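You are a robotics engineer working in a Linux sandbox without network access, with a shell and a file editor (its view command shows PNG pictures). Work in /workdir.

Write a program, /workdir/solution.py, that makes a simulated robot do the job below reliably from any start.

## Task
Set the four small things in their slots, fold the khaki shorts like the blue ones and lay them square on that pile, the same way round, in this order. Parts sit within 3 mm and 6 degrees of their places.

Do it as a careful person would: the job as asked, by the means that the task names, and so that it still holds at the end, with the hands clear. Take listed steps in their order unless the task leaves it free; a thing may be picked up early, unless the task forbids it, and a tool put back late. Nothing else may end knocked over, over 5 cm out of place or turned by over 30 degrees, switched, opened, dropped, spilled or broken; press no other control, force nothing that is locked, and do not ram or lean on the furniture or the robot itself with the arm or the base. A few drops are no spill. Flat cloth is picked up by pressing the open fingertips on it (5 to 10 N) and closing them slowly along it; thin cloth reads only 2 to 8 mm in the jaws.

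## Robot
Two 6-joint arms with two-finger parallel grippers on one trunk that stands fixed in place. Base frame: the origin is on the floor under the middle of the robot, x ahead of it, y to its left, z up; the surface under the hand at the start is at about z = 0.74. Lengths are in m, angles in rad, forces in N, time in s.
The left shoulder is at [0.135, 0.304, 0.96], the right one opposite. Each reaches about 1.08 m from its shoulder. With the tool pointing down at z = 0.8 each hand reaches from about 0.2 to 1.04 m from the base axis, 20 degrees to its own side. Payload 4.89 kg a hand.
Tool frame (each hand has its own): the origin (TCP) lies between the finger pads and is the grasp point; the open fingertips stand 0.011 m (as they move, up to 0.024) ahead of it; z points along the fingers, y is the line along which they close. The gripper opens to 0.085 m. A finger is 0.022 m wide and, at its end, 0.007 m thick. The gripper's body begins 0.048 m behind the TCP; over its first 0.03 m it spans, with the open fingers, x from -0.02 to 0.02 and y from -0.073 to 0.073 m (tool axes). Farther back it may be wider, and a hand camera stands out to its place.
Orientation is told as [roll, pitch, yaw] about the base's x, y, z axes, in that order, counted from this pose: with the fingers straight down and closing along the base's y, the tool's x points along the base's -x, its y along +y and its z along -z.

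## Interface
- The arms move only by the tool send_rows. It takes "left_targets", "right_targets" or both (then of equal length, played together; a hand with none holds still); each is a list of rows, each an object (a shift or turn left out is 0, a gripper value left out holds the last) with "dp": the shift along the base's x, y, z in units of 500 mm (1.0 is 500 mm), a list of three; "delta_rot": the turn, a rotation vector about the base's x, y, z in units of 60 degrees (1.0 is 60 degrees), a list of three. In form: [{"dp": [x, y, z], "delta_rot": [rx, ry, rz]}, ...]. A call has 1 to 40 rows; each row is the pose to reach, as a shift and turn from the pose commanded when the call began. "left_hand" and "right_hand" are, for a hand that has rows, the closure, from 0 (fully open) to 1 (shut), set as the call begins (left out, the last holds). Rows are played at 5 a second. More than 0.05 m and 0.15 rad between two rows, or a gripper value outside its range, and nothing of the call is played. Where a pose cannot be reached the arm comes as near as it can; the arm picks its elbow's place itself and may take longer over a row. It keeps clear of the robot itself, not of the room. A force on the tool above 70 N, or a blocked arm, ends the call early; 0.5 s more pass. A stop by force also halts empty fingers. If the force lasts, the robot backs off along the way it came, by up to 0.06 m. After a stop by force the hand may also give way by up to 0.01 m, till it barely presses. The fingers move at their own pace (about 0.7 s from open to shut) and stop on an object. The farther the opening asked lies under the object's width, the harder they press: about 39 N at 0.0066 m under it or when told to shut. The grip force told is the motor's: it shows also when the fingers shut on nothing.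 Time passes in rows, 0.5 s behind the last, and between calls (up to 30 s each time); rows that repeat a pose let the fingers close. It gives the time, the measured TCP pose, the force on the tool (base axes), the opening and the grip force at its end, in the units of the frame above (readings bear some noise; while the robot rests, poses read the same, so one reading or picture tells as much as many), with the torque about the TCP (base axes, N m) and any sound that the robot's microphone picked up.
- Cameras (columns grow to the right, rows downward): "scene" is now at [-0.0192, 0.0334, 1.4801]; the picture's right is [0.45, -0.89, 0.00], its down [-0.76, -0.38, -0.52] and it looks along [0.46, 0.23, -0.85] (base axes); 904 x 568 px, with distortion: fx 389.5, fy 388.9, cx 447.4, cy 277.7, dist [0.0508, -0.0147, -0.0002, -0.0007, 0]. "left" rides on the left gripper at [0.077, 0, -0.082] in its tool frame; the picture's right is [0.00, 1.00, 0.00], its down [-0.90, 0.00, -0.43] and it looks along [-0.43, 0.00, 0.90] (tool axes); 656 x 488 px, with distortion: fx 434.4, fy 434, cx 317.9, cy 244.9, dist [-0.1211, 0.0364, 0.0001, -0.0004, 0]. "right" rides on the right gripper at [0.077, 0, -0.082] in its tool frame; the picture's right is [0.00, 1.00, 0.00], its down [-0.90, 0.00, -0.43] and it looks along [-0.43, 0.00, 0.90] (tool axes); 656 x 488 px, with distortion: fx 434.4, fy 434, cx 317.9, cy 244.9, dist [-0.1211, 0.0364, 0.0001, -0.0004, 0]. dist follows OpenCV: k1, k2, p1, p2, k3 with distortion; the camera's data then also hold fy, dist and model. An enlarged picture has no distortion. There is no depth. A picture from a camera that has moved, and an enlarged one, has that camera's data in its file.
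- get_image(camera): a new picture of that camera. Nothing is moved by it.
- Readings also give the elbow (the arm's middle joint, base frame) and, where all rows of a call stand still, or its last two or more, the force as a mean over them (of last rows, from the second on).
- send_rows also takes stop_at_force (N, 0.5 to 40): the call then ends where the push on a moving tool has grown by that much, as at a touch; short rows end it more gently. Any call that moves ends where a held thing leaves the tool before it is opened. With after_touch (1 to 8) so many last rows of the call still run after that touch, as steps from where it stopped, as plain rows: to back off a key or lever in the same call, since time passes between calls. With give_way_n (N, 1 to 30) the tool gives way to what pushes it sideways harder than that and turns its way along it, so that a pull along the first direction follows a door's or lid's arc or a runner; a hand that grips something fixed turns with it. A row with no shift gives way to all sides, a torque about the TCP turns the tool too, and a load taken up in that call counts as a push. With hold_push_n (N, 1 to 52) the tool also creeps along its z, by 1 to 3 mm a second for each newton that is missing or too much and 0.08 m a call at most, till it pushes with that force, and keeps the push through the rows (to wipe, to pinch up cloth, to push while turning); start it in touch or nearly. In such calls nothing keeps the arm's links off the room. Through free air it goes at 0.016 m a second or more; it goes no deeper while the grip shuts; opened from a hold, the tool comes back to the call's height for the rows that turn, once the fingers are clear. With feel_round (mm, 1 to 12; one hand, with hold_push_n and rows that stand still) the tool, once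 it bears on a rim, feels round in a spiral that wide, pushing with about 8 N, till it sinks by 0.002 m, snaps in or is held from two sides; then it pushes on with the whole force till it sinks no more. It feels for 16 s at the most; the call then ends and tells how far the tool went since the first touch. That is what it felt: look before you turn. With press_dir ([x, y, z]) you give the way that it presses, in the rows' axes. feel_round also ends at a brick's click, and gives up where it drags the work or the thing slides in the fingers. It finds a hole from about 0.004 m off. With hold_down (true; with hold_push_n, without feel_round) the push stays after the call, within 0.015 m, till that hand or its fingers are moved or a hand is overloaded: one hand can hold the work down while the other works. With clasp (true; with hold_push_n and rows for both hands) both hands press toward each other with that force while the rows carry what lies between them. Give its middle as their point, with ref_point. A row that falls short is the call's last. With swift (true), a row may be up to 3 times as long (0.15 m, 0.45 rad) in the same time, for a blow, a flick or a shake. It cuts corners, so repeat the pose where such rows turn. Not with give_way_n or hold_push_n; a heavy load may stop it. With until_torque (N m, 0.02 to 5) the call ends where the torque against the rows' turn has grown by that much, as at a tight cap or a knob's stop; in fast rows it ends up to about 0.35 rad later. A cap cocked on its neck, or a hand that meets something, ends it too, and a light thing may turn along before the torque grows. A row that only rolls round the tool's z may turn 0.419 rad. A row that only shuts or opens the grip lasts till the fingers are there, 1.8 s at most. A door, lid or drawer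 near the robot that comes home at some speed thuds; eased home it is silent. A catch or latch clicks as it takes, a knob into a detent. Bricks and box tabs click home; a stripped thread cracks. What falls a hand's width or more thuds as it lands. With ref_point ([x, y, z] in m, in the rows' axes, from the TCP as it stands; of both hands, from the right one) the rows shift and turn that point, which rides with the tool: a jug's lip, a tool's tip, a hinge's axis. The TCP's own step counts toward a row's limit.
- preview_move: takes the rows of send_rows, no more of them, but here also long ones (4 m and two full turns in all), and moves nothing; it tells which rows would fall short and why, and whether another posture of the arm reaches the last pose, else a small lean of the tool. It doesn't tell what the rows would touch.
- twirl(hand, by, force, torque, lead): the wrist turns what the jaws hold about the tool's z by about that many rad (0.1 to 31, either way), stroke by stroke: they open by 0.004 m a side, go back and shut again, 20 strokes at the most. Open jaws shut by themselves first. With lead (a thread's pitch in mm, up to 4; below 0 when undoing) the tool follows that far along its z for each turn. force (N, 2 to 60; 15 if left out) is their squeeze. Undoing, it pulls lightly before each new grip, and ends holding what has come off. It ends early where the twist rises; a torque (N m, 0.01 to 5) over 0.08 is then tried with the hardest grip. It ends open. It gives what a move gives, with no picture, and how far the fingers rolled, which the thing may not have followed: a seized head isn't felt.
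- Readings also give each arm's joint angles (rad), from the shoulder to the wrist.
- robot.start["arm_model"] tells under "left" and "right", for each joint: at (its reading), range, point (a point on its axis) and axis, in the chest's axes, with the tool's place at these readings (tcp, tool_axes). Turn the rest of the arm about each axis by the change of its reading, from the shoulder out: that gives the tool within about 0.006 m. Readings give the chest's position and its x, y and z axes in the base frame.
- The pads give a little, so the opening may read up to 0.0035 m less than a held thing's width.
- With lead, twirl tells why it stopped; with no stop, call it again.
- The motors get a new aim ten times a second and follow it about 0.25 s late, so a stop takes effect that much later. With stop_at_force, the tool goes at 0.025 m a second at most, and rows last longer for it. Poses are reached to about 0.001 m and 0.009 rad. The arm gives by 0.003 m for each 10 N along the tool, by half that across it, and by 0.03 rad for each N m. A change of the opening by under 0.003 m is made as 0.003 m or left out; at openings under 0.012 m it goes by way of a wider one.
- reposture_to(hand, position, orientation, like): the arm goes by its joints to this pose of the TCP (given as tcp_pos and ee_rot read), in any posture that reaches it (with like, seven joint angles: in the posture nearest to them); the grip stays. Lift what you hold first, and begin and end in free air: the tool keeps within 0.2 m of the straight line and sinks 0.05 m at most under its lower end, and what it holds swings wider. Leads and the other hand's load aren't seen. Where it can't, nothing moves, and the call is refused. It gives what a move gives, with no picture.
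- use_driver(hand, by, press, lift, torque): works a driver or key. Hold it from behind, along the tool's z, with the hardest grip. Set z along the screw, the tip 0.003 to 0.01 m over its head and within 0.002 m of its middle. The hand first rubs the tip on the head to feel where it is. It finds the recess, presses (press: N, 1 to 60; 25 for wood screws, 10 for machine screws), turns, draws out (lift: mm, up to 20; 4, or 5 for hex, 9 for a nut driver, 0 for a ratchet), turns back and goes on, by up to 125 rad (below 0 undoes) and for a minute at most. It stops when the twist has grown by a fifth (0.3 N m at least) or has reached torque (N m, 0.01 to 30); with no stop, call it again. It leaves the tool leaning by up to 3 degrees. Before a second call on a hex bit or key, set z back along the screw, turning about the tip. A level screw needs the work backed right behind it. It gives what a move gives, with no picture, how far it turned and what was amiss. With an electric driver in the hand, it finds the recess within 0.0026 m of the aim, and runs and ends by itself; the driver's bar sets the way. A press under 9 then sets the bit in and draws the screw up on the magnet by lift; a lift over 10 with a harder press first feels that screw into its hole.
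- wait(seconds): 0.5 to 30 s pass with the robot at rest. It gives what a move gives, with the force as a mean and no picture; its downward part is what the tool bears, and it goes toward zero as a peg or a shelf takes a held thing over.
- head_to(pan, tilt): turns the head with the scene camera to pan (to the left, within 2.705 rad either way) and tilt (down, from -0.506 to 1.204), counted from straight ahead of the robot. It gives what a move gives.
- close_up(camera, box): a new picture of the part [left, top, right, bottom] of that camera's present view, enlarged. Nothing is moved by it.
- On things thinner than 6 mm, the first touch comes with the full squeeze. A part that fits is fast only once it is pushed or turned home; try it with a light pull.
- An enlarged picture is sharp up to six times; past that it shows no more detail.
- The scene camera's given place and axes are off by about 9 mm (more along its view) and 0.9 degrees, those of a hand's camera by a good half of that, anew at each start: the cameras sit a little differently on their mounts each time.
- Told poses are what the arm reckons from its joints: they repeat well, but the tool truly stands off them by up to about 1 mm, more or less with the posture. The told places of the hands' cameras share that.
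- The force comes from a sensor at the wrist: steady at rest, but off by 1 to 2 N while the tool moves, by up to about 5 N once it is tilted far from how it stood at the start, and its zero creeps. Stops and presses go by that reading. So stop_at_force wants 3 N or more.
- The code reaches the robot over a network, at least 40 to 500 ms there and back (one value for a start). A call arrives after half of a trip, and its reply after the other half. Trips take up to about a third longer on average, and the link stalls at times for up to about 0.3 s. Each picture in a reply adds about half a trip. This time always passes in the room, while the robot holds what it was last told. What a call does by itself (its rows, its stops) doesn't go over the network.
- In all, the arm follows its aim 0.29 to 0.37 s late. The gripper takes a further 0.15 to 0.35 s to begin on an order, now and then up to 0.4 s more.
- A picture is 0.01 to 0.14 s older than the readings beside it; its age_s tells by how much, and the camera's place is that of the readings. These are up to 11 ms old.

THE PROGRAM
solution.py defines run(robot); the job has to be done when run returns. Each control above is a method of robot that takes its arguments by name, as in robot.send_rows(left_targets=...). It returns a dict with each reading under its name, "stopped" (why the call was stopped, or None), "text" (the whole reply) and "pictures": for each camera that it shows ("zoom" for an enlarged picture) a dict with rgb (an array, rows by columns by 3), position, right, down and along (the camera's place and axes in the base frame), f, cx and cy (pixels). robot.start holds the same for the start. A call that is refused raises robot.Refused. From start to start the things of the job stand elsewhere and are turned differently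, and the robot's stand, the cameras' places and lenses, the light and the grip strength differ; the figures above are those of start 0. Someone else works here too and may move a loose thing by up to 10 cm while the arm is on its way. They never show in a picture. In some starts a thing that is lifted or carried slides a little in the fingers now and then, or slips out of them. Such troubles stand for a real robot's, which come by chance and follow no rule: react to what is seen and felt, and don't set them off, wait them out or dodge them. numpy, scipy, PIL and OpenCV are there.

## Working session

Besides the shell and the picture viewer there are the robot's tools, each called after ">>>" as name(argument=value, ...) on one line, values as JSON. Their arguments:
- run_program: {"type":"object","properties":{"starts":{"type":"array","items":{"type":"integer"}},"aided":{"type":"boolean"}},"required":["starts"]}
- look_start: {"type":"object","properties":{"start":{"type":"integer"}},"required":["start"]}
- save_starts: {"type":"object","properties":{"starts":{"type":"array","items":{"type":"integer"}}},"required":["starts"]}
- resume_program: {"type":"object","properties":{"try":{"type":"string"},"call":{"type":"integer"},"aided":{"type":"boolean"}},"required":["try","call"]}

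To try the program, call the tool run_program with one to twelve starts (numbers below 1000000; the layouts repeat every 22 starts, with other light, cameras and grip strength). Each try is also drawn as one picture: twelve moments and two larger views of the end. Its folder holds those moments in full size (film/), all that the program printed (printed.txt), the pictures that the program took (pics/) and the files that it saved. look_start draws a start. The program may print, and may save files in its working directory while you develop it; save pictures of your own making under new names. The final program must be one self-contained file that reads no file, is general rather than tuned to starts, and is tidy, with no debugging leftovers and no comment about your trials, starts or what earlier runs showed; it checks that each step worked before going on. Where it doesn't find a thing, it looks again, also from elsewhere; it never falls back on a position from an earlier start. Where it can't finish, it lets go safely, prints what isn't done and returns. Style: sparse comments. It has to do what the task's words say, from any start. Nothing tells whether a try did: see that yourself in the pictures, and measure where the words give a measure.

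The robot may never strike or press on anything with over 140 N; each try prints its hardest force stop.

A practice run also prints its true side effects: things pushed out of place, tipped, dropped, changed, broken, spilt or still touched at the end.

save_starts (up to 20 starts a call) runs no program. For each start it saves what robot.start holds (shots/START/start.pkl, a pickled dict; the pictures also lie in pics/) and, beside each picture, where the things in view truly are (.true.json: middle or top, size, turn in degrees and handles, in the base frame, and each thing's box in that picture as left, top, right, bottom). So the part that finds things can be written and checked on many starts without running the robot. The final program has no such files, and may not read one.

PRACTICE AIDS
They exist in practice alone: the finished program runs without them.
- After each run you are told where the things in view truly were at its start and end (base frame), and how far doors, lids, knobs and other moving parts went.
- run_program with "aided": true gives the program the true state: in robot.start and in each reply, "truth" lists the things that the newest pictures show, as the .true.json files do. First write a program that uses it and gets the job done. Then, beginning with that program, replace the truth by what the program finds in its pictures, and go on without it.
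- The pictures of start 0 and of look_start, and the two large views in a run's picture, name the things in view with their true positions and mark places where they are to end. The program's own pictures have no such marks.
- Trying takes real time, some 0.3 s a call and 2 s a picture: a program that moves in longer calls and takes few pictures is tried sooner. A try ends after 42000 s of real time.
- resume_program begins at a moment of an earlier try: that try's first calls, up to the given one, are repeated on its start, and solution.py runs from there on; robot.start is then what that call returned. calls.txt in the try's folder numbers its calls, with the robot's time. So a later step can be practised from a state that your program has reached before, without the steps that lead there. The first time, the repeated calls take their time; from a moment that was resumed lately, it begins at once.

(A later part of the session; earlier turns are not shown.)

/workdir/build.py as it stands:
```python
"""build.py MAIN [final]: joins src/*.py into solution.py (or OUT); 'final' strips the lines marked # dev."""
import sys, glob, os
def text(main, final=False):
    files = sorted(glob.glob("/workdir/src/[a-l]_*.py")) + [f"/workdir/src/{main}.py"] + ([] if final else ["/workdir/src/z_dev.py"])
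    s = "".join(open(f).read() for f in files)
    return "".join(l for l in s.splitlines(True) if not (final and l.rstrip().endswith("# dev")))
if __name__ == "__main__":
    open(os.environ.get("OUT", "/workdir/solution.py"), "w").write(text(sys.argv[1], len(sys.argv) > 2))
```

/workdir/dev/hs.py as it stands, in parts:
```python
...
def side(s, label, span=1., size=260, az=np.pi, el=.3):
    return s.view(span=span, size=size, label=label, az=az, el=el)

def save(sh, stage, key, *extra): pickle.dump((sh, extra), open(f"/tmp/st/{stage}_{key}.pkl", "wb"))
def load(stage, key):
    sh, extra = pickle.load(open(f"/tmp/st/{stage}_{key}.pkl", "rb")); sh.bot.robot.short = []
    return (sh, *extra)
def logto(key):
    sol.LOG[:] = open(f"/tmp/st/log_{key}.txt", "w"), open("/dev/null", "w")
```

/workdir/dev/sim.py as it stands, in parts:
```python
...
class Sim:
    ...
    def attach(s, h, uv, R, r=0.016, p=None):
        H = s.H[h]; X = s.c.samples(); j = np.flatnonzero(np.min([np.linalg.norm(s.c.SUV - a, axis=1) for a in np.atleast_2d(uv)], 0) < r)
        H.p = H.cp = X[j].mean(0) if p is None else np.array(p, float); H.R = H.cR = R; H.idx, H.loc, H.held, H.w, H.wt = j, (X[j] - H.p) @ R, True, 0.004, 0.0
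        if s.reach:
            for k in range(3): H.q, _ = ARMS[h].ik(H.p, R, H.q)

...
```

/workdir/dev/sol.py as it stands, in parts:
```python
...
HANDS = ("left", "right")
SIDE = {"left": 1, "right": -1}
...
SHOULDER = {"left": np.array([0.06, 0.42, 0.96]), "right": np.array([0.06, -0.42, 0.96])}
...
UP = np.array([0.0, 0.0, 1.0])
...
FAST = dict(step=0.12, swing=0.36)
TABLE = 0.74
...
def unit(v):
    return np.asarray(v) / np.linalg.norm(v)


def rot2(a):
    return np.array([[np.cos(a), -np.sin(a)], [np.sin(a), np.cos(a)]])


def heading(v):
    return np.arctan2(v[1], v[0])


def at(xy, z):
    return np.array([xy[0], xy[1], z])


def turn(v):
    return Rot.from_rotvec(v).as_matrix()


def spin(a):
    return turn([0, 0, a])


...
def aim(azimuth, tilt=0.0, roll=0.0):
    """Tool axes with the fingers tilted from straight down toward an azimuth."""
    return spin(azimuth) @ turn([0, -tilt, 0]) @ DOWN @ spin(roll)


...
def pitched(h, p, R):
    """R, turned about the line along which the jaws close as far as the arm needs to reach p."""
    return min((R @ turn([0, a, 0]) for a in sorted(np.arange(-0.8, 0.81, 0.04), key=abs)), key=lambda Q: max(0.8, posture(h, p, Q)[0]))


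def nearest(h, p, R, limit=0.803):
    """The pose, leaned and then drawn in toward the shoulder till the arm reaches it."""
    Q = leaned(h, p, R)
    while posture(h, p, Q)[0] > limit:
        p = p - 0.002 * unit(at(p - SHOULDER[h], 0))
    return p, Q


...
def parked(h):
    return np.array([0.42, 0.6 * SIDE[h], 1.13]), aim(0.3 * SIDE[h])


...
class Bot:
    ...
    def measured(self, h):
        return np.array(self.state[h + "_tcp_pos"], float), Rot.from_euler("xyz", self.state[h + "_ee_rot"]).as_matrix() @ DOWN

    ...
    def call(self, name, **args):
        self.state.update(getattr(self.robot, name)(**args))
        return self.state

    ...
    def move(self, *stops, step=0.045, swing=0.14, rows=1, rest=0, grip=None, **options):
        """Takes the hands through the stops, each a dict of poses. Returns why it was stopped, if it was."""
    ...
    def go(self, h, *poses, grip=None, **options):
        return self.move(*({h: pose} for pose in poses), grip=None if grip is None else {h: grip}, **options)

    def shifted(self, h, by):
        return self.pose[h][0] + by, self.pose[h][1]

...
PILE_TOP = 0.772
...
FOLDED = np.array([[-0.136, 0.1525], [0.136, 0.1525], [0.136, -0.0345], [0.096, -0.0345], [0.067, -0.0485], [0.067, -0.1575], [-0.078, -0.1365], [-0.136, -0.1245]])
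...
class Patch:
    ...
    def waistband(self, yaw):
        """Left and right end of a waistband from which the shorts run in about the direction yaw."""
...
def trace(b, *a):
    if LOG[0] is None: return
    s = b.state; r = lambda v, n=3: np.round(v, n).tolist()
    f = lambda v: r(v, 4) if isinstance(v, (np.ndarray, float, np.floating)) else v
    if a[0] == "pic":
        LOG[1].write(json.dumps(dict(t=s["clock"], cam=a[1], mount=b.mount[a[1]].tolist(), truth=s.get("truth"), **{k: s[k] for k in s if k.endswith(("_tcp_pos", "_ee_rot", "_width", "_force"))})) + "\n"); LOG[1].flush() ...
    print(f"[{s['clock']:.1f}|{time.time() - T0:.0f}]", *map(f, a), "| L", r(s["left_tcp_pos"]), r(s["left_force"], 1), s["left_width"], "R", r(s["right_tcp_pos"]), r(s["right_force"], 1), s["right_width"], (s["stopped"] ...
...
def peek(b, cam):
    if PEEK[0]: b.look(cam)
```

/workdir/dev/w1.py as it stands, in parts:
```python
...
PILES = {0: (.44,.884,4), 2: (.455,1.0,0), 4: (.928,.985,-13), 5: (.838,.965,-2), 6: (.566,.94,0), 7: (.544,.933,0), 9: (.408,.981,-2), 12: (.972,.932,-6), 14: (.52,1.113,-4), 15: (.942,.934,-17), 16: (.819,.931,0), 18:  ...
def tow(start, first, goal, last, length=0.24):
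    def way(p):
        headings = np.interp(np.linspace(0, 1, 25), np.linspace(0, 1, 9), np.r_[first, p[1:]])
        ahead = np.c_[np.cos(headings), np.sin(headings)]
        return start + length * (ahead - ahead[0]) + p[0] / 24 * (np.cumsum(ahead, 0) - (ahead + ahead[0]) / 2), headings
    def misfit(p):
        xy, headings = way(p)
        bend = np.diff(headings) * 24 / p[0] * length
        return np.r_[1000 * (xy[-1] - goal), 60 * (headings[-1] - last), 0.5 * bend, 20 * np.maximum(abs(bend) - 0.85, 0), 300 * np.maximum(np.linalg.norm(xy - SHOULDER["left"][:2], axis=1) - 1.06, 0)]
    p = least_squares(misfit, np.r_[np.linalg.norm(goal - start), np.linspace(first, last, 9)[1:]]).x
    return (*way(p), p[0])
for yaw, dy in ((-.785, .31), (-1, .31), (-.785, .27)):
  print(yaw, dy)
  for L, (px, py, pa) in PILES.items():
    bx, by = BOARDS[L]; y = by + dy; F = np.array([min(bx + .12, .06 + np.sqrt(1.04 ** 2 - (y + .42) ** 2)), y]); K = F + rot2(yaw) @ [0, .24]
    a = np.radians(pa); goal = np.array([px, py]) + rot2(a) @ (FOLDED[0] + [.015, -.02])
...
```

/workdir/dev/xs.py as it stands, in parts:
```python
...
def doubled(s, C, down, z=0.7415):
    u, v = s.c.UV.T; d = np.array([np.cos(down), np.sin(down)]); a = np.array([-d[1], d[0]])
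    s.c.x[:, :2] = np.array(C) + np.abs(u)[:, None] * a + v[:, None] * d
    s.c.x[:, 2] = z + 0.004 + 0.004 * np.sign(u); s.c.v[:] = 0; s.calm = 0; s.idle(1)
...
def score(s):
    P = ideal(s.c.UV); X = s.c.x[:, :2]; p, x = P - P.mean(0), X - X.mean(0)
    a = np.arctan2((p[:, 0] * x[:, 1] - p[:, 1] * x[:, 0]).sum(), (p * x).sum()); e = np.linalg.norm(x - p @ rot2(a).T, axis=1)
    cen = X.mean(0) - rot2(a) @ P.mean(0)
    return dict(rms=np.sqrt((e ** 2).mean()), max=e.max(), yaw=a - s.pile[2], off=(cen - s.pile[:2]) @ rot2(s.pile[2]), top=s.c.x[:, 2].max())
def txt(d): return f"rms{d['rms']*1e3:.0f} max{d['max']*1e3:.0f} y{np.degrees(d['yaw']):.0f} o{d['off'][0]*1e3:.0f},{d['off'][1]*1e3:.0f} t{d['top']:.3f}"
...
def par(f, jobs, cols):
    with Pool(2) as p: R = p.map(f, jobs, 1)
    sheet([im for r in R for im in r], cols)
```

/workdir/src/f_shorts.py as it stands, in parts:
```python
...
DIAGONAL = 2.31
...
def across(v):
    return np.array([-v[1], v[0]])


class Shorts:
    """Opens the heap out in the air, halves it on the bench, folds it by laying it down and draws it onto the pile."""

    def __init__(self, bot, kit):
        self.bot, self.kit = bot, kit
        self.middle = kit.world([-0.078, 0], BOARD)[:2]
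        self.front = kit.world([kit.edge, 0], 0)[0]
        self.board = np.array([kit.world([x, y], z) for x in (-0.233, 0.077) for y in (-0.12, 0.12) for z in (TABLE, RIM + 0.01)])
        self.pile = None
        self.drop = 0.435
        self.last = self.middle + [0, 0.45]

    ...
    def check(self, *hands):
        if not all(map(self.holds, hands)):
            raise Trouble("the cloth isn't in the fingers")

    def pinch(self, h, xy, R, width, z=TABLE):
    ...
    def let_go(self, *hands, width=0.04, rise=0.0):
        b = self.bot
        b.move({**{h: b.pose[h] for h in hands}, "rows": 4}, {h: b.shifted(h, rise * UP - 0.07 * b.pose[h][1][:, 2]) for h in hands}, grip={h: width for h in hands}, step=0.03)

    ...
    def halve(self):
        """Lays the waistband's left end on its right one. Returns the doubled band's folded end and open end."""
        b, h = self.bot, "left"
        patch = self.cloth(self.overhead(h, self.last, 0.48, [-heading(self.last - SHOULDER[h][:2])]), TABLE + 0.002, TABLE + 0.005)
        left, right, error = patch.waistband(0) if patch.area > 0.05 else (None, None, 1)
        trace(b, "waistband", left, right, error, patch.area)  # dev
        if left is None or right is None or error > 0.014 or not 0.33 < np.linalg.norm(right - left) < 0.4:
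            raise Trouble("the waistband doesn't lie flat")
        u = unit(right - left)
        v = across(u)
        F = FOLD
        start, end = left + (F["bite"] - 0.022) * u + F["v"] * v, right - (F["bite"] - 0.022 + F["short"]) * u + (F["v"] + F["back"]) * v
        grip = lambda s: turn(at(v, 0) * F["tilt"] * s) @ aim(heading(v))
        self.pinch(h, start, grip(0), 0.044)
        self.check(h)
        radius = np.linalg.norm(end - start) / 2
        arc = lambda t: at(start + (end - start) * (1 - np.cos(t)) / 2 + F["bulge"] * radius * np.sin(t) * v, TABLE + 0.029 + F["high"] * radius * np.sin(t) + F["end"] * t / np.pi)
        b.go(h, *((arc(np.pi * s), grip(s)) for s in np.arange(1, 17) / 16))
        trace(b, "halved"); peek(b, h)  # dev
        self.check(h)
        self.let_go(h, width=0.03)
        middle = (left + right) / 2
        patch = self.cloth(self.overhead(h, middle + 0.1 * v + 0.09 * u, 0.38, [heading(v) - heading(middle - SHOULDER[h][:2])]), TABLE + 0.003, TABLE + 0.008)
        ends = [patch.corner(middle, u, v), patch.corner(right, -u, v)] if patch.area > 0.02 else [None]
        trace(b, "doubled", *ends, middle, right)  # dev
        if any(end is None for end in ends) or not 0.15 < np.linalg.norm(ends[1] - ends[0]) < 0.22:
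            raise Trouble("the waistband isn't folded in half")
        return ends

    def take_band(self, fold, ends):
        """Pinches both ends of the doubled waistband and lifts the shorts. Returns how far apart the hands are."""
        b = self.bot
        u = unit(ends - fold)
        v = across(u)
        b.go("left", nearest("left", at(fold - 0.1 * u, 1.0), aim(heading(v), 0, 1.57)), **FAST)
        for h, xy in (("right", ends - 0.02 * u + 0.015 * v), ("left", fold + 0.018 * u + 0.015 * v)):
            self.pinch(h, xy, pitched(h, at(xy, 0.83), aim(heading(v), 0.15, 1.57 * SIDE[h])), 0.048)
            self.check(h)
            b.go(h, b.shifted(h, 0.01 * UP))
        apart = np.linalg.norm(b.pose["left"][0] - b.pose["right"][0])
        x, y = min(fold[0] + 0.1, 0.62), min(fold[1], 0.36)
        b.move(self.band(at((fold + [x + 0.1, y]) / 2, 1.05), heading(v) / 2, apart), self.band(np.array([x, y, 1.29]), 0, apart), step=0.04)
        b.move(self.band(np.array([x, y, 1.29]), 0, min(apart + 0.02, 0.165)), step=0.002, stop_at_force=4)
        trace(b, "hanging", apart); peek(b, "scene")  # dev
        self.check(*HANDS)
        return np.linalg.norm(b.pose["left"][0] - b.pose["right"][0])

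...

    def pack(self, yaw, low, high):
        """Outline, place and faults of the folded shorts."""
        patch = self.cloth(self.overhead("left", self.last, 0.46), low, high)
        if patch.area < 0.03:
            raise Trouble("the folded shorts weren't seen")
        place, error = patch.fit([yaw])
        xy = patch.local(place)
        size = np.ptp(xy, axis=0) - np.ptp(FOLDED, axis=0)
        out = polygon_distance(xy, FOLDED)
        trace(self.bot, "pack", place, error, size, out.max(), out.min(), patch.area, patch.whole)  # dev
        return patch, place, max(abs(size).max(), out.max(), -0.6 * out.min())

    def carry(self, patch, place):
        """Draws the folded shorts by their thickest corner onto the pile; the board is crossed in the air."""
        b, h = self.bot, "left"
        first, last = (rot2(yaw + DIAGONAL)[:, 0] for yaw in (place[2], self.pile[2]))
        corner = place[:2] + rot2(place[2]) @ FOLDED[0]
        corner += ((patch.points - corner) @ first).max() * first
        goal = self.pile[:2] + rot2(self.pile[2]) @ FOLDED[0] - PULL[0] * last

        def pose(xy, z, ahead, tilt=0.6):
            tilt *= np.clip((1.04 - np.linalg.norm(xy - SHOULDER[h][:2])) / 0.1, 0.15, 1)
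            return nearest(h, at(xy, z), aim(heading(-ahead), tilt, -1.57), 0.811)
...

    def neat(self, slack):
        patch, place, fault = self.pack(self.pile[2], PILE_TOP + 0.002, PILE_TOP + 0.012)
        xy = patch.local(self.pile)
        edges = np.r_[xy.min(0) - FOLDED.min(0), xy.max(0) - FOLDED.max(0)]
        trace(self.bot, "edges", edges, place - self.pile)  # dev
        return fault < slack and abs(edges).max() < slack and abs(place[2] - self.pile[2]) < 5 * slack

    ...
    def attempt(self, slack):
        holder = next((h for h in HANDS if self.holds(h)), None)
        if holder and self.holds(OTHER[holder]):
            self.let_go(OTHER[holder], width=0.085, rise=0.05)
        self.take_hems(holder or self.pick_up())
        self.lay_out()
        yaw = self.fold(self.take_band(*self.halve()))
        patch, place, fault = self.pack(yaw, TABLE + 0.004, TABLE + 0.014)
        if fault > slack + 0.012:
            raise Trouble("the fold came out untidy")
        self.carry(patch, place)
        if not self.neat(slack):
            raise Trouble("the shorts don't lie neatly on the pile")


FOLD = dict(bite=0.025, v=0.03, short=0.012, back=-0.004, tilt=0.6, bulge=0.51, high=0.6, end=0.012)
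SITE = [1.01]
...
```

```bash
cd /workdir; cp src/f_shorts.py /tmp/f_shorts_v1.py; python3 - <<'E'
s = open("src/f_shorts.py").read()
a = s.index("    def take_band(self, fold, ends):"); z = s.index("    def pack(self, yaw, low, high):")
s = s[:a] + '''    def take_pair(self, yaw, grips, width):
        """Pinches two corners from outside; a grip is a place, the way inward (from yaw) and the hand's roll."""
        b = self.bot
        b.go("left", nearest("left", at(grips["left"][0] + rot2(yaw) @ [0, 0.12], 1.0), aim(yaw, 0, grips["left"][2] - grips["left"][1])), **FAST)
        for h in ("right", "left"):
            xy, inward, roll = grips[h]
            self.pinch(h, xy, pitched(h, at(xy, 0.83), aim(yaw + inward, 0.17, roll)), width)
            self.check(h)
            b.go(h, b.shifted(h, 0.01 * UP))
        self.rolls = {h: roll - inward for h, (_, inward, roll) in grips.items()}
        self.apart = np.linalg.norm((b.pose["left"][0] - b.pose["right"][0])[:2])

    def bar(self, p, yaw, tilt=0.0, sag=0.0):
        """Poses of both hands with an edge between them, the left one at p and the right one lower by the angle sag."""
        frame = spin(yaw) @ turn([sag, 0, 0])
        return {h: nearest(h, p - frame[:, 1] * self.apart * (h == "right"), frame @ aim(0, tilt, self.rolls[h])) for h in HANDS}

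    def tauten(self, p, yaw, most):
        b = self.bot
        self.apart = min(self.apart + 0.025, most)
        b.move(self.bar(p, yaw), step=0.002, stop_at_force=4)
        self.apart = np.linalg.norm(b.pose["left"][0] - b.pose["right"][0])
        self.check(*HANDS)

    def take_band(self, fold, ends):
        """Lifts the shorts by both ends of the doubled waistband."""
        b = self.bot
        u = unit(ends - fold)
        v = across(u)
        self.take_pair(heading(v), {"left": (fold + 0.018 * u + 0.015 * v, 0, 1.57), "right": (ends - V["inset"] * u + 0.015 * v, 0, -1.57)}, 0.048)
        top = np.array([min(fold[0] + 0.1, 0.62), min(fold[1], 0.36), 1.29])
        b.move(self.bar(at((fold + top[:2]) / 2 + [0.05, 0], 1.05), heading(v) / 2), self.bar(top, 0), step=0.04)
        self.tauten(top, 0, 0.165)
        trace(b, "hanging", self.apart); peek(b, "scene")  # dev

    def fold(self):
        """Lays the legs down, then the waist back over them."""
        b = self.bot
        corner, yaw = self.middle + [0.315, 0.375], -0.785
        if np.linalg.norm(corner + rot2(yaw) @ [-0.11, -0.17] - SHOULDER["right"][:2]) > V["site"]:
            corner, yaw = np.array([max(0.5, self.front + 0.035), self.middle[1] - 0.135]), 0.0

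        def stop(x, z, tilt=0.0):
            sag = V["sag"] * np.clip((z - 0.27) / 0.1, 0, 1)
            return self.bar(at(corner + rot2(yaw) @ [x, -0.018 - z * sag], TABLE + z), yaw - sag, tilt, sag)
        b.move({**stop(0.28, 0.54), "rows": 14}, rest=3, **FAST)
        trace(b, "over site", corner, yaw); peek(b, "scene")  # dev
        b.move(*(stop(*way) for way in SLAY[:5]), step=0.035)  # dev
        trace(b, "legs"); peek(b, "scene")  # dev
        b.move(*(stop(*way) for way in SLAY[5:]), step=0.035)
        self.check(*HANDS)
        self.let_go(*HANDS)
        b.go("right", b.shifted("right", [-0.05, -0.1, 0.15]), parked("right"), grip=0.085, **FAST)
        self.last = corner + rot2(yaw) @ [0.136, -0.15]
        return yaw

''' + s[z:]
a = s.index("    def carry(self, patch, place):"); z = s.index("    def neat(self, slack):")
s = s[:a] + '''    def ferry(self, grips, yaw):
        """Carries the folded shorts over the board, hanging from both ends of the crease; the left hand keeps its hold."""
        b = self.bot
        yaw = heading(across(grips["right"][0] - grips["left"][0]))
        self.take_pair(yaw, grips, 0.06)
        start = b.pose["left"][0][:2]
        top = at(start + rot2(yaw) @ [0.14, 0], TABLE + 0.36)
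        b.move(self.bar(at(start + rot2(yaw) @ [0.05, 0], TABLE + 0.17), yaw), self.bar(top, yaw), step=0.04)
        self.tauten(top, yaw, 0.26)
        trace(b, "pack up", self.apart); peek(b, "scene")  # dev
        yaw, y = V["land"], self.middle[1] + 0.3
        x = min(self.middle[0] + 0.12, SHOULDER["right"][0] + np.sqrt(1.04 ** 2 - (y - SHOULDER["right"][1]) ** 2))
        stop = lambda back, z: self.bar(at([x, y] + rot2(yaw) @ [back, self.apart], TABLE + z), yaw)
        b.move({**stop(LAND[0][0], 0.36), "rows": 14}, rest=3, **FAST)
        b.move(*(stop(*way) for way in LAND), step=0.035)
        trace(b, "landed"); peek(b, "scene")  # dev
        self.check(*HANDS)
        self.let_go("right", rise=0.04)
        b.go("right", b.shifted("right", [-0.1, -0.2, 0.1]), parked("right"), grip=0.085, **FAST)
        return yaw

    def carry(self, patch, place):
        """Draws the folded shorts onto the pile by their thickest corner."""
        b, h, yaw = self.bot, "left", place[2]
        grips = {}
        for hand, corner in zip(HANDS, FOLDED[[0, -1]]):
            corner, out = place[:2] + rot2(yaw) @ corner, rot2(yaw + SIDE[hand] * DIAGONAL)[:, 0]
            grips[hand] = corner + (((patch.points - corner) @ out).max() - 0.02) * out, SIDE[hand] * (DIAGONAL - np.pi), -1.57 * SIDE[hand]
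        if place[1] < self.middle[1]:
            yaw = self.ferry(grips, yaw)
        else:
            xy, inward, roll = grips[h]
            self.pinch(h, xy, pitched(h, at(xy, 0.83), aim(yaw + inward, 0.17, roll)), 0.06)
            self.check(h)
        start, last = b.pose[h][0], self.pile[2] + DIAGONAL
        goal = self.pile[:2] + rot2(self.pile[2]) @ FOLDED[0] - V["pull"] * rot2(last)[:, 0]
        places, headings = tow(start[:2], yaw + DIAGONAL, goal, last)
        heights = np.interp(np.linspace(0, 1, len(places)), [0, 0.15, 0.7, 1], [start[2], PILE_TOP + V["low"], PILE_TOP + V["low"], PILE_TOP + 0.04])
        tilts = 0.6 * np.clip((1.04 - np.linalg.norm(places - SHOULDER[h][:2], axis=1)) / 0.1, 0.15, 1)
        b.go(h, *(nearest(h, at(xy, z), aim(ahead + np.pi, tilt, -1.57), 0.812) for xy, z, ahead, tilt in zip(places, heights, headings, tilts)), step=0.04)
        trace(b, "drawn", goal, headings[-1] - last); peek(b, h)  # dev
        self.check(h)
        self.let_go(h, width=0.035, rise=0.03)
        self.last = self.pile[:2]

''' + s[z:]
s = s.replace('''class Shorts:''', '''def tow(start, first, goal, last, length=0.24):
    """Places and headings for a corner that draws a sheet behind it like a trailer, within the left arm's reach."""
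    def way(p):
        headings = np.interp(np.linspace(0, 1, 25), np.linspace(0, 1, 9), np.r_[first, p[1:]])
        ahead = np.c_[np.cos(headings), np.sin(headings)]
        return start + length * (ahead - ahead[0]) + p[0] / 24 * (np.cumsum(ahead, 0) - (ahead + ahead[0]) / 2), headings

    def misfit(p):
        places, headings = way(p)
        bend, beyond = np.diff(headings) * 24 / p[0] * length, np.linalg.norm(places - SHOULDER["left"][:2], axis=1) - 1.068
        return np.r_[1000 * (places[-1] - goal), 60 * (headings[-1] - last), 0.5 * bend, 20 * np.maximum(abs(bend) - 0.9, 0), 300 * np.maximum(beyond, 0)]
    return way(least_squares(misfit, np.r_[np.linalg.norm(goal - start), np.linspace(first, last, 9)[1:]], max_nfev=40).x)


class Shorts:''')
s = s.replace("        yaw = self.fold(self.take_band(*self.halve()))\n", "        self.take_band(*self.halve())\n        yaw = self.fold()\n")
s = s.replace("        F = FOLD\n", "        F = V\n")
a = s.index("FOLD = dict(")
s = s[:a] + '''V = dict(bite=0.03, v=0.033, short=0.015, back=-0.002, tilt=0.5, bulge=0.51, high=0.6, end=0.012, inset=0.028, site=1.01, sag=0.0, land=-0.85, pull=0.025, low=0.07)
SLAY = [(0.26, 0.465), (0.165, 0.43), (0.05, 0.375), (-0.04, 0.315, -0.15), (-0.11, 0.26, -0.3), (0, 0.255), (0.11, 0.21), (0.195, 0.125), (0.24, 0.045)]
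LAND = [(0.31, 0.3), (0.25, 0.255), (0.17, 0.195), (0.08, 0.125), (0, 0.055)]
'''
s = s.replace("        self.pile = None\n", "        self.pile = self.rolls = self.apart = None\n")
open("src/f_shorts.py", "w").write(s)
E
cat > dev/s7.py <<'E'
"""half checkpoint -> band -> fold for sag variants. s7.py keys "[variants]" """
from hs import *
def f(job):
    key, var = job; tag = key + "".join(f"_{k}{v}" for k, v in var.items())
    logto(tag); sh,=load("laid",key); s=sh.bot.robot; ims=[]; t0=s.t
    V0 = dict(sol.V); sol.V.update(var); ot=sol.trace
    def tr(b,*a):
        ot(b,*a); P={h:s.H[h].p for h in HANDS}
        if a[0] in ("doubled","pack"):
            s.H["left"].p=np.array([0,2,1.]); ims.append(top(s,f"{tag} "+(txt(score(s))[:14] if a[0] in ("pack",) else ""),size=240,span=.6 if a[0] in("laid","doubled") else .5)); s.H["left"].p=P["left"]
        if a[0] in ("over site","pack up"): ims.append(side(s,f"{a[0]} {s.t-t0:.0f}",size=240,span=.7,az=-2.9))
        if a[0] in ("legs","landed"): ims.append(side(s,f"{a[0]} {s.t-t0:.0f}",size=240,span=.7,az=-.5,el=.8))
    sol.trace=tr
    try:
        sh.take_band(*sh.halve()); save(sh,"band",tag)
        yaw=sh.fold(); save(sh,"fold",tag,yaw)
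        patch,place,fault=sh.pack(yaw,TABLE+.004,TABLE+.014)
        sh.carry(patch,place); r=f"{fault:.3f} {sh.neat(.02)} {txt(score(s))}"
    except Trouble as e: r=str(e)
    except Exception: r=traceback.format_exc()
    sol.trace=ot; sol.V.update(V0)
    print(tag,r,round(s.t-t0),len(s.short),s.short[:1],flush=True)
    return (ims[:7]+[np.zeros((240,240,3),np.uint8)]*7)[:7]
if __name__=="__main__": par(f,[(k,v) for k in sys.argv[1].split(",") for v in eval(sys.argv[2])],7)
E
cd dev; time python3 s7.py 0_1_7,17_3_12,14_0_5 "[dict(sag=0,site=0),dict(sag=.15,site=0)]"
```

```text
0_1_7_sag0_site0 0.028 False rms60 max142 y19 o4,35 t0.837 101 0 []
0_1_7_sag0.15_site0 0.028 False rms55 max116 y30 o-1,55 t0.833 101 0 []
17_3_12_sag0.15_site0 0.027 False rms107 max241 y3 o32,-45 t0.823 104 0 []
17_3_12_sag0_site0 0.025 False rms131 max252 y-5 o-6,-47 t0.833 104 0 []
14_0_5_sag0_site0 0.063 False rms96 max350 y1 o46,7 t0.843 102 3 [(150.2, 'left', [0.719, 1.063, 0.95], 0.0)]
14_0_5_sag0.15_site0 0.018 False rms65 max125 y21 o25,13 t0.833 102 3 [(150.1, 'left', [0.719, 1.063, 0.95], 0.0)]
real	4m42.542s
user	9m12.792s
sys	0m0.441s
```

View /workdir/pics/m.png

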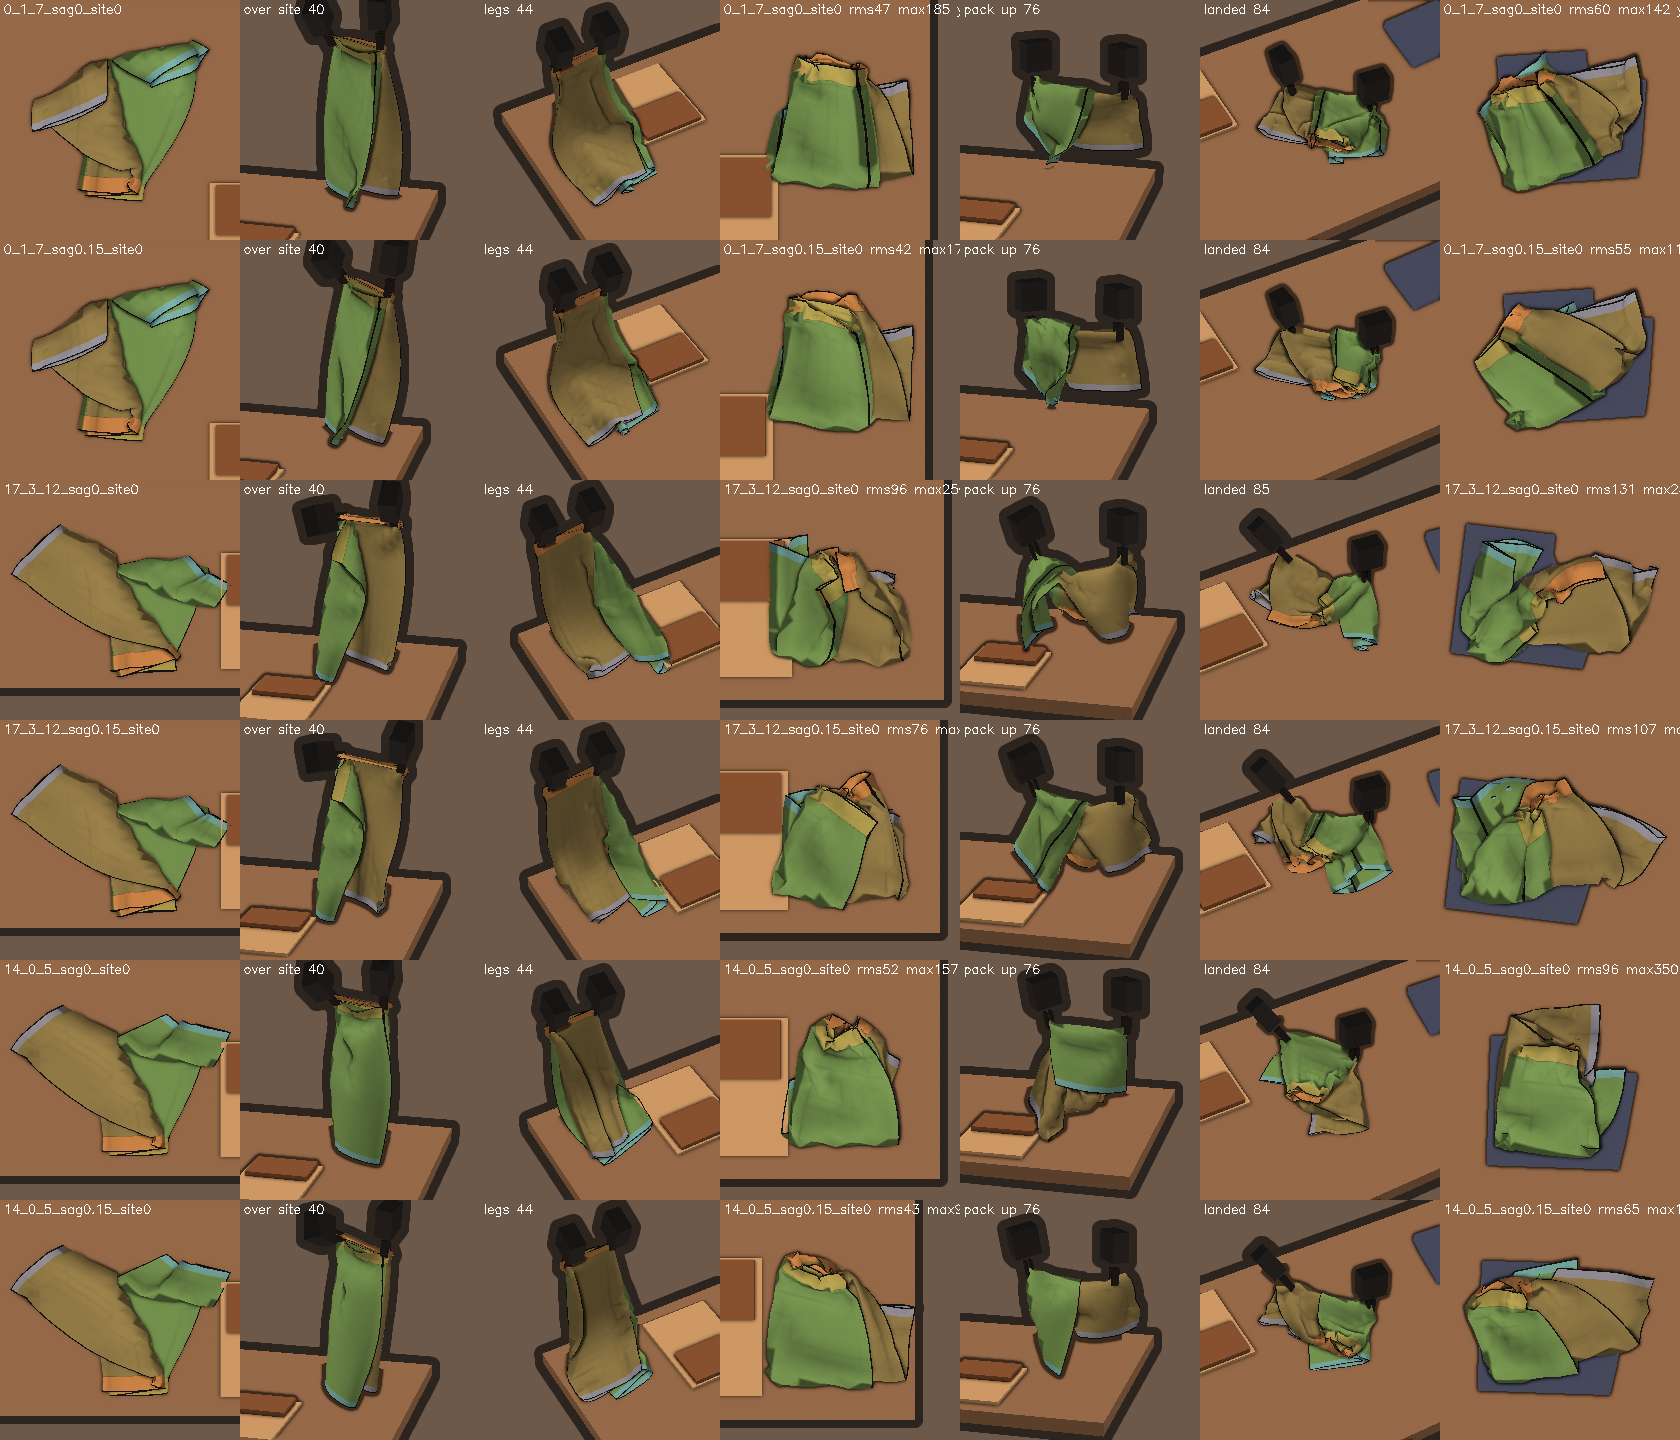

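```bash
cd /workdir/dev; sed -n 1,25p xs.py; sed -n 56,127p sim.py; sed -n 284,292p sim.py
```

```text
from sim import *
from lib import *
import sys, os
from multiprocessing import Pool
VC = 0.275
def ideal(UV):
    u, v = UV.T
    return np.c_[np.abs(v - VC) - 0.136, 0.1525 - np.abs(u) * 0.985]
def rot2(a): return np.array([[np.cos(a), -np.sin(a)], [np.sin(a), np.cos(a)]])
def doubled(s, C, down, z=0.7415):
    u, v = s.c.UV.T; d = np.array([np.cos(down), np.sin(down)]); a = np.array([-d[1], d[0]])
    s.c.x[:, :2] = np.array(C) + np.abs(u)[:, None] * a + v[:, None] * d
    s.c.x[:, 2] = z + 0.004 + 0.004 * np.sign(u); s.c.v[:] = 0; s.calm = 0; s.idle(1)
def pack(s, cen, yaw, z=0.7415):
    u, v = s.c.UV.T; k = np.sign(np.round(0.2704 - v, 3))
    P = np.c_[np.abs(v - 0.2704) - 0.136, 0.1525 - np.abs(u)]
    s.c.x[:, :2] = np.array(cen) + P @ rot2(yaw).T
    s.c.x[:, 2] = z + 0.013 + k * (0.008 + 0.004 * np.sign(u)); s.c.x[k == 0, :2] -= np.outer(0.004 * np.sign(u[k == 0]), rot2(yaw)[:, 0])
    s.c.v[:] = 0; s.calm = 0; s.idle(1)
def score(s):
    P = ideal(s.c.UV); X = s.c.x[:, :2]; p, x = P - P.mean(0), X - X.mean(0)
    a = np.arctan2((p[:, 0] * x[:, 1] - p[:, 1] * x[:, 0]).sum(), (p * x).sum()); e = np.linalg.norm(x - p @ rot2(a).T, axis=1)
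    cen = X.mean(0) - rot2(a) @ P.mean(0)
    return dict(rms=np.sqrt((e ** 2).mean()), max=e.max(), yaw=a - s.pile[2], off=(cen - s.pile[:2]) @ rot2(s.pile[2]), top=s.c.x[:, 2].max())
def txt(d): return f"rms{d['rms']*1e3:.0f} max{d['max']*1e3:.0f} y{np.degrees(d['yaw']):.0f} o{d['off'][0]*1e3:.0f},{d['off'][1]*1e3:.0f} t{d['top']:.3f}"
    def gap(s, H):
        T = H.tips(); g = T[:, 2] - s.floor(T)
        if g.min() < 0.03:
            X = s.c.samples()
            for k in (0, 1):
                m = T[4 * k:4 * k + 4].mean(0); near = np.flatnonzero((np.linalg.norm(X[:, :2] - m[:2], axis=1) < 0.007) & (X[:, 2] < m[2] + 0.012))
                g[4 * k:4 * k + 4] -= 0.0028 * s.count(near)
        return g.min()

    def count(s, idx):
        U = s.c.SUV[idx]; n = 0
        while len(U):
            U = U[np.linalg.norm(U - U[0], axis=1) > 0.035]; n += 1
        return n

    def step(s, goal=None, press=()):
        I, M, A, B, N = [], [], [], [], []
        X = None
        for h, H in s.H.items():
            p0, Q0, w0 = H.p, H.R, H.w
            if goal and h in goal:
                H.p, H.R = goal[h]
            H.wait -= DT
            if H.wait <= 0 and abs(H.w - H.wt) > 1e-6 and not (H.held and H.wt < H.w):
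                H.w = H.w + np.clip(H.wt - H.w, -1, 1) * min(1, (0.06 if h in press else 0.12) * DT / abs(H.wt - H.w))
            if h in press and H.w != w0:
                dz = (tipz(w0) - tipz(H.w)) * H.R[:, 2]; H.p = H.p + dz; H.off = H.off + dz
            if H.w > w0 and H.held:
                H.held = False; H.idx = H.idx[:0]; H.tip = {}
            if H.w < w0 or (H.w > w0 and h in press):
                X = s.c.samples() if X is None else X
                S = (X - p0) @ Q0; zt = tipz(w0); T = H.tips(); low = (T[:, 2] - s.floor(T)).reshape(2, 4).min(1) < 0.016
                col = (abs(S[:, 0]) < 0.012) & (S[:, 2] > zt - 0.04)
                for k, sg in enumerate((-1, 1)):
                    if h in press and low[k] and sg not in H.tip:
                        j = np.flatnonzero(col & (abs(sg * S[:, 1] - w0 / 2 - 0.003) < 0.006) & (S[:, 2] < zt + 0.014))
                        if len(j) and s.layers == "top":
                            top = j[S[j, 2].argmin()]; j = j[np.linalg.norm(s.c.SUV[j] - s.c.SUV[top], axis=1) < 0.03]
                        if len(j):
                            H.tip[sg] = (j, S[j] - [0, sg * w0 / 2, zt])
                for sg, (j, loc) in H.tip.items():
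                    I.append(j); M.append(np.full(len(j), 2)); N.append(np.zeros((len(j), 3)))
                    A.append(p0 + (loc + [0, sg * w0 / 2, zt]) @ Q0.T); B.append(H.p + (loc + [0, sg * H.w / 2, tipz(H.w)]) @ H.R.T)
                if H.w < w0:
                    mid = np.flatnonzero(col & (abs(S[:, 1]) < w0 / 2 + 0.001) & (S[:, 2] < zt + (0.001 if not H.tip else -0.002)))
                    if H.tip and w0 > 0.02:
                        V = (s.c.x[:, :3] - p0) @ Q0; k = (abs(V[:, 0]) < 0.03) & (abs(V[:, 1]) < w0 / 2 - 0.008) & (abs(V[:, 2] - zt) < 0.02)
                        s.c.v[k, 2] += 0.12
                    for sg in (-1, 1):
                        j = mid[sg * S[mid, 1] > w0 / 2 - 0.005]
                        I.append(j); M.append(np.full(len(j), 1)); N.append(np.tile(-sg * H.R[:, 1], (len(j), 1)))
                        P = S[j].copy(); P[:, 1] = sg * max(0, w0 / 2 - 0.0013); A.append(p0 + P @ Q0.T); P[:, 1] = sg * max(0, H.w / 2 - 0.0013); B.append(H.p + P @ H.R.T)
                    if H.w <= 0.009 and len(mid) + sum(len(t[0]) for t in H.tip.values()) >= 3:
                        if len(mid) < 8:
                            mid = np.concatenate([mid] + [t[0] for t in H.tip.values()])
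                        j = s.rng.permutation(mid)[:40]; H.idx, H.loc, H.held, H.tip = j, S[j] + (p0 - H.p) @ Q0, True, {}
            else:
                H.tip = {}
            if H.held:
                I.append(H.idx); M.append(np.zeros(len(H.idx), int)); N.append(np.zeros((len(H.idx), 3)))
                A.append(p0 + H.loc @ Q0.T); B.append(H.p + H.loc @ H.R.T)
        if I and sum(map(len, I)):
            s.calm = 0; s.c.advance(DT, np.concatenate(I), np.concatenate(M), np.vstack(A), np.vstack(B), np.vstack(N))
        elif getattr(s, "calm", 0) < 40:
            s.c.advance(DT); s.calm = getattr(s, "calm", 0) + 1 if np.abs(s.c.v).max() < 0.03 else 0
            s.free = getattr(s, "free", 0) + 1
            if s.free > 200: s.calm = 40
        if I: s.free = 0
        s.t += DT
        if s.film is not None and s.t >= s.mark and s.calm < 40:
            s.mark = s.t + s.every; s.film.append((s.t, s.c.x.copy(), {h: (H.p, H.R, H.w) for h, H in s.H.items()}))

    def attach(s, h, uv, R, r=0.016, p=None):
        H = s.H[h]; X = s.c.samples(); j = np.flatnonzero(np.min([np.linalg.norm(s.c.SUV - a, axis=1) for a in np.atleast_2d(uv)], 0) < r)
        H.p = H.cp = X[j].mean(0) if p is None else np.array(p, float); H.R = H.cR = R; H.idx, H.loc, H.held, H.w, H.wt = j, (X[j] - H.p) @ R, True, 0.004, 0.0
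        if s.reach:
            for k in range(3): H.q, _ = ARMS[h].ik(H.p, R, H.q)

    def copy(s):
        return copy.deepcopy(s)
```

```bash
cd /workdir/dev; cat > s8.py <<'E'
"""ideal grips on a half-folded state: s8.py keys variants"""
from hs import *
from xs import doubled, pack
def f(job):
    key, var = job; tag = key + "".join(f"_{k}{v}" for k, v in var.items())
    logto("x"); sh, e = load("half", key); s=sh.bot.robot; b=sh.bot; ims=[]; t0=s.t
    V0 = dict(sol.V); sol.V.update(var); ot=sol.trace
    def tr(b,*a):
        P={h:s.H[h].p for h in HANDS}
        if a[0] in ("doubled","pack"):
            s.H["left"].p=np.array([0,2,1.]); ims.append(top(s,txt(score(s))[:14],size=200,span=.5)); s.H["left"].p=P["left"]
        if a[0] in ("over site",): ims.append(side(s,tag,size=200,span=.7,az=-2.9)); ims.append(side(s,"",size=200,span=.7,az=-1.57,el=0))
        if a[0] in ("legs","landed"): ims.append(side(s,f"{a[0]} {s.t-t0:.0f}",size=200,span=.7,az=-.5,el=.8))
    sol.trace=tr
    try:
        doubled(s, e[0], 0); s.c.x[:, 1] = 2 * e[0][1] - s.c.x[:, 1]
        u = var["u"]
        for h, uu in (("left", .012), ("right", u)):
            s.attach(h, [(uu, .012), (-uu, .012)], aim(0, 0, 1.57 * SIDE[h]), r=.014); b.call("wait", seconds=.1); b.pose[h] = b.measured(h)
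        sh.rolls = {"left": 1.57, "right": -1.57}; sh.apart = np.linalg.norm(b.pose["left"][0] - b.pose["right"][0])
        tp = np.array([min(e[0][0] + 0.1, 0.62), min(e[0][1], 0.36), 1.29])
        b.move(sh.bar(at((e[0] + tp[:2]) / 2 + [0.05, 0], 1.05), 0), sh.bar(tp, 0), step=0.04)
        yaw=sh.fold(); tr(b,"pack"); r=txt(score(s))
    except Trouble as e: r=str(e)
    except Exception: r=traceback.format_exc()
    sol.trace=ot; sol.V.update(V0)
    print(tag,r,flush=True)
    return (ims[:4]+[np.zeros((200,200,3),np.uint8)]*4)[:4]
if __name__=="__main__": par(f,[(k,v) for k in sys.argv[1].split(",") for v in eval(sys.argv[2])],8)
E
sed -n 26,40p xs.py; time python3 s8.py 0_1_7,14_0_7 "[dict(u=u,sag=a,site=0) for u in (.135,.17) for a in (0,.15,.3)]"
```

```text
PARS = [dict(c=.018, comp=.02, mu=.8, mus=.5), dict(c=.021, comp=.05, mu=.6, mus=.6), dict(c=.025, comp=.02, mu=.5, mus=.3), dict(c=.02, comp=.01, mu=1.0, mus=.8)]
def away(b, h="left"):
    b.go(h, grip=0.5); b.go(h, b.pos[h] - 0.06 * b.rot[h][:, 2] + [0, 0, .03]); b.go(h, b.pos[h] + [-.2, -.3, .3], step=.12)
def par(f, jobs, cols):
    with Pool(2) as p: R = p.map(f, jobs, 1)
    sheet([im for r in R for im in r], cols)
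0_1_7_u0.135_sag0_site0 rms39 max81 y-12 o41,-1126 t0.799
0_1_7_u0.135_sag0.15_site0 rms43 max95 y-14 o27,-1128 t0.796
0_1_7_u0.135_sag0.3_site0 rms35 max68 y-13 o24,-1131 t0.799
0_1_7_u0.17_sag0_site0 rms44 max94 y-13 o46,-1128 t0.799
0_1_7_u0.17_sag0.15_site0 rms41 max86 y-12 o50,-1134 t0.797
0_1_7_u0.17_sag0.3_site0 rms23 max48 y-13 o24,-1133 t0.799
14_0_7_u0.135_sag0_site0 rms37 max83 y-12 o31,-1118 t0.796
14_0_7_u0.135_sag0.15_site0 rms35 max75 y-10 o32,-1126 t0.796
14_0_7_u0.135_sag0.3_site0 rms38 max76 y-11 o38,-1133 t0.789
14_0_7_u0.17_sag0_site0 rms47 max98 y-14 o32,-1126 t0.792
14_0_7_u0.17_sag0.15_site0 rms38 max76 y-12 o37,-1128 t0.791
14_0_7_u0.17_sag0.3_site0 rms44 max84 y-12 o35,-1141 t0.794
real	3m25.970s
user	6m42.909s
sys	0m0.169s
```

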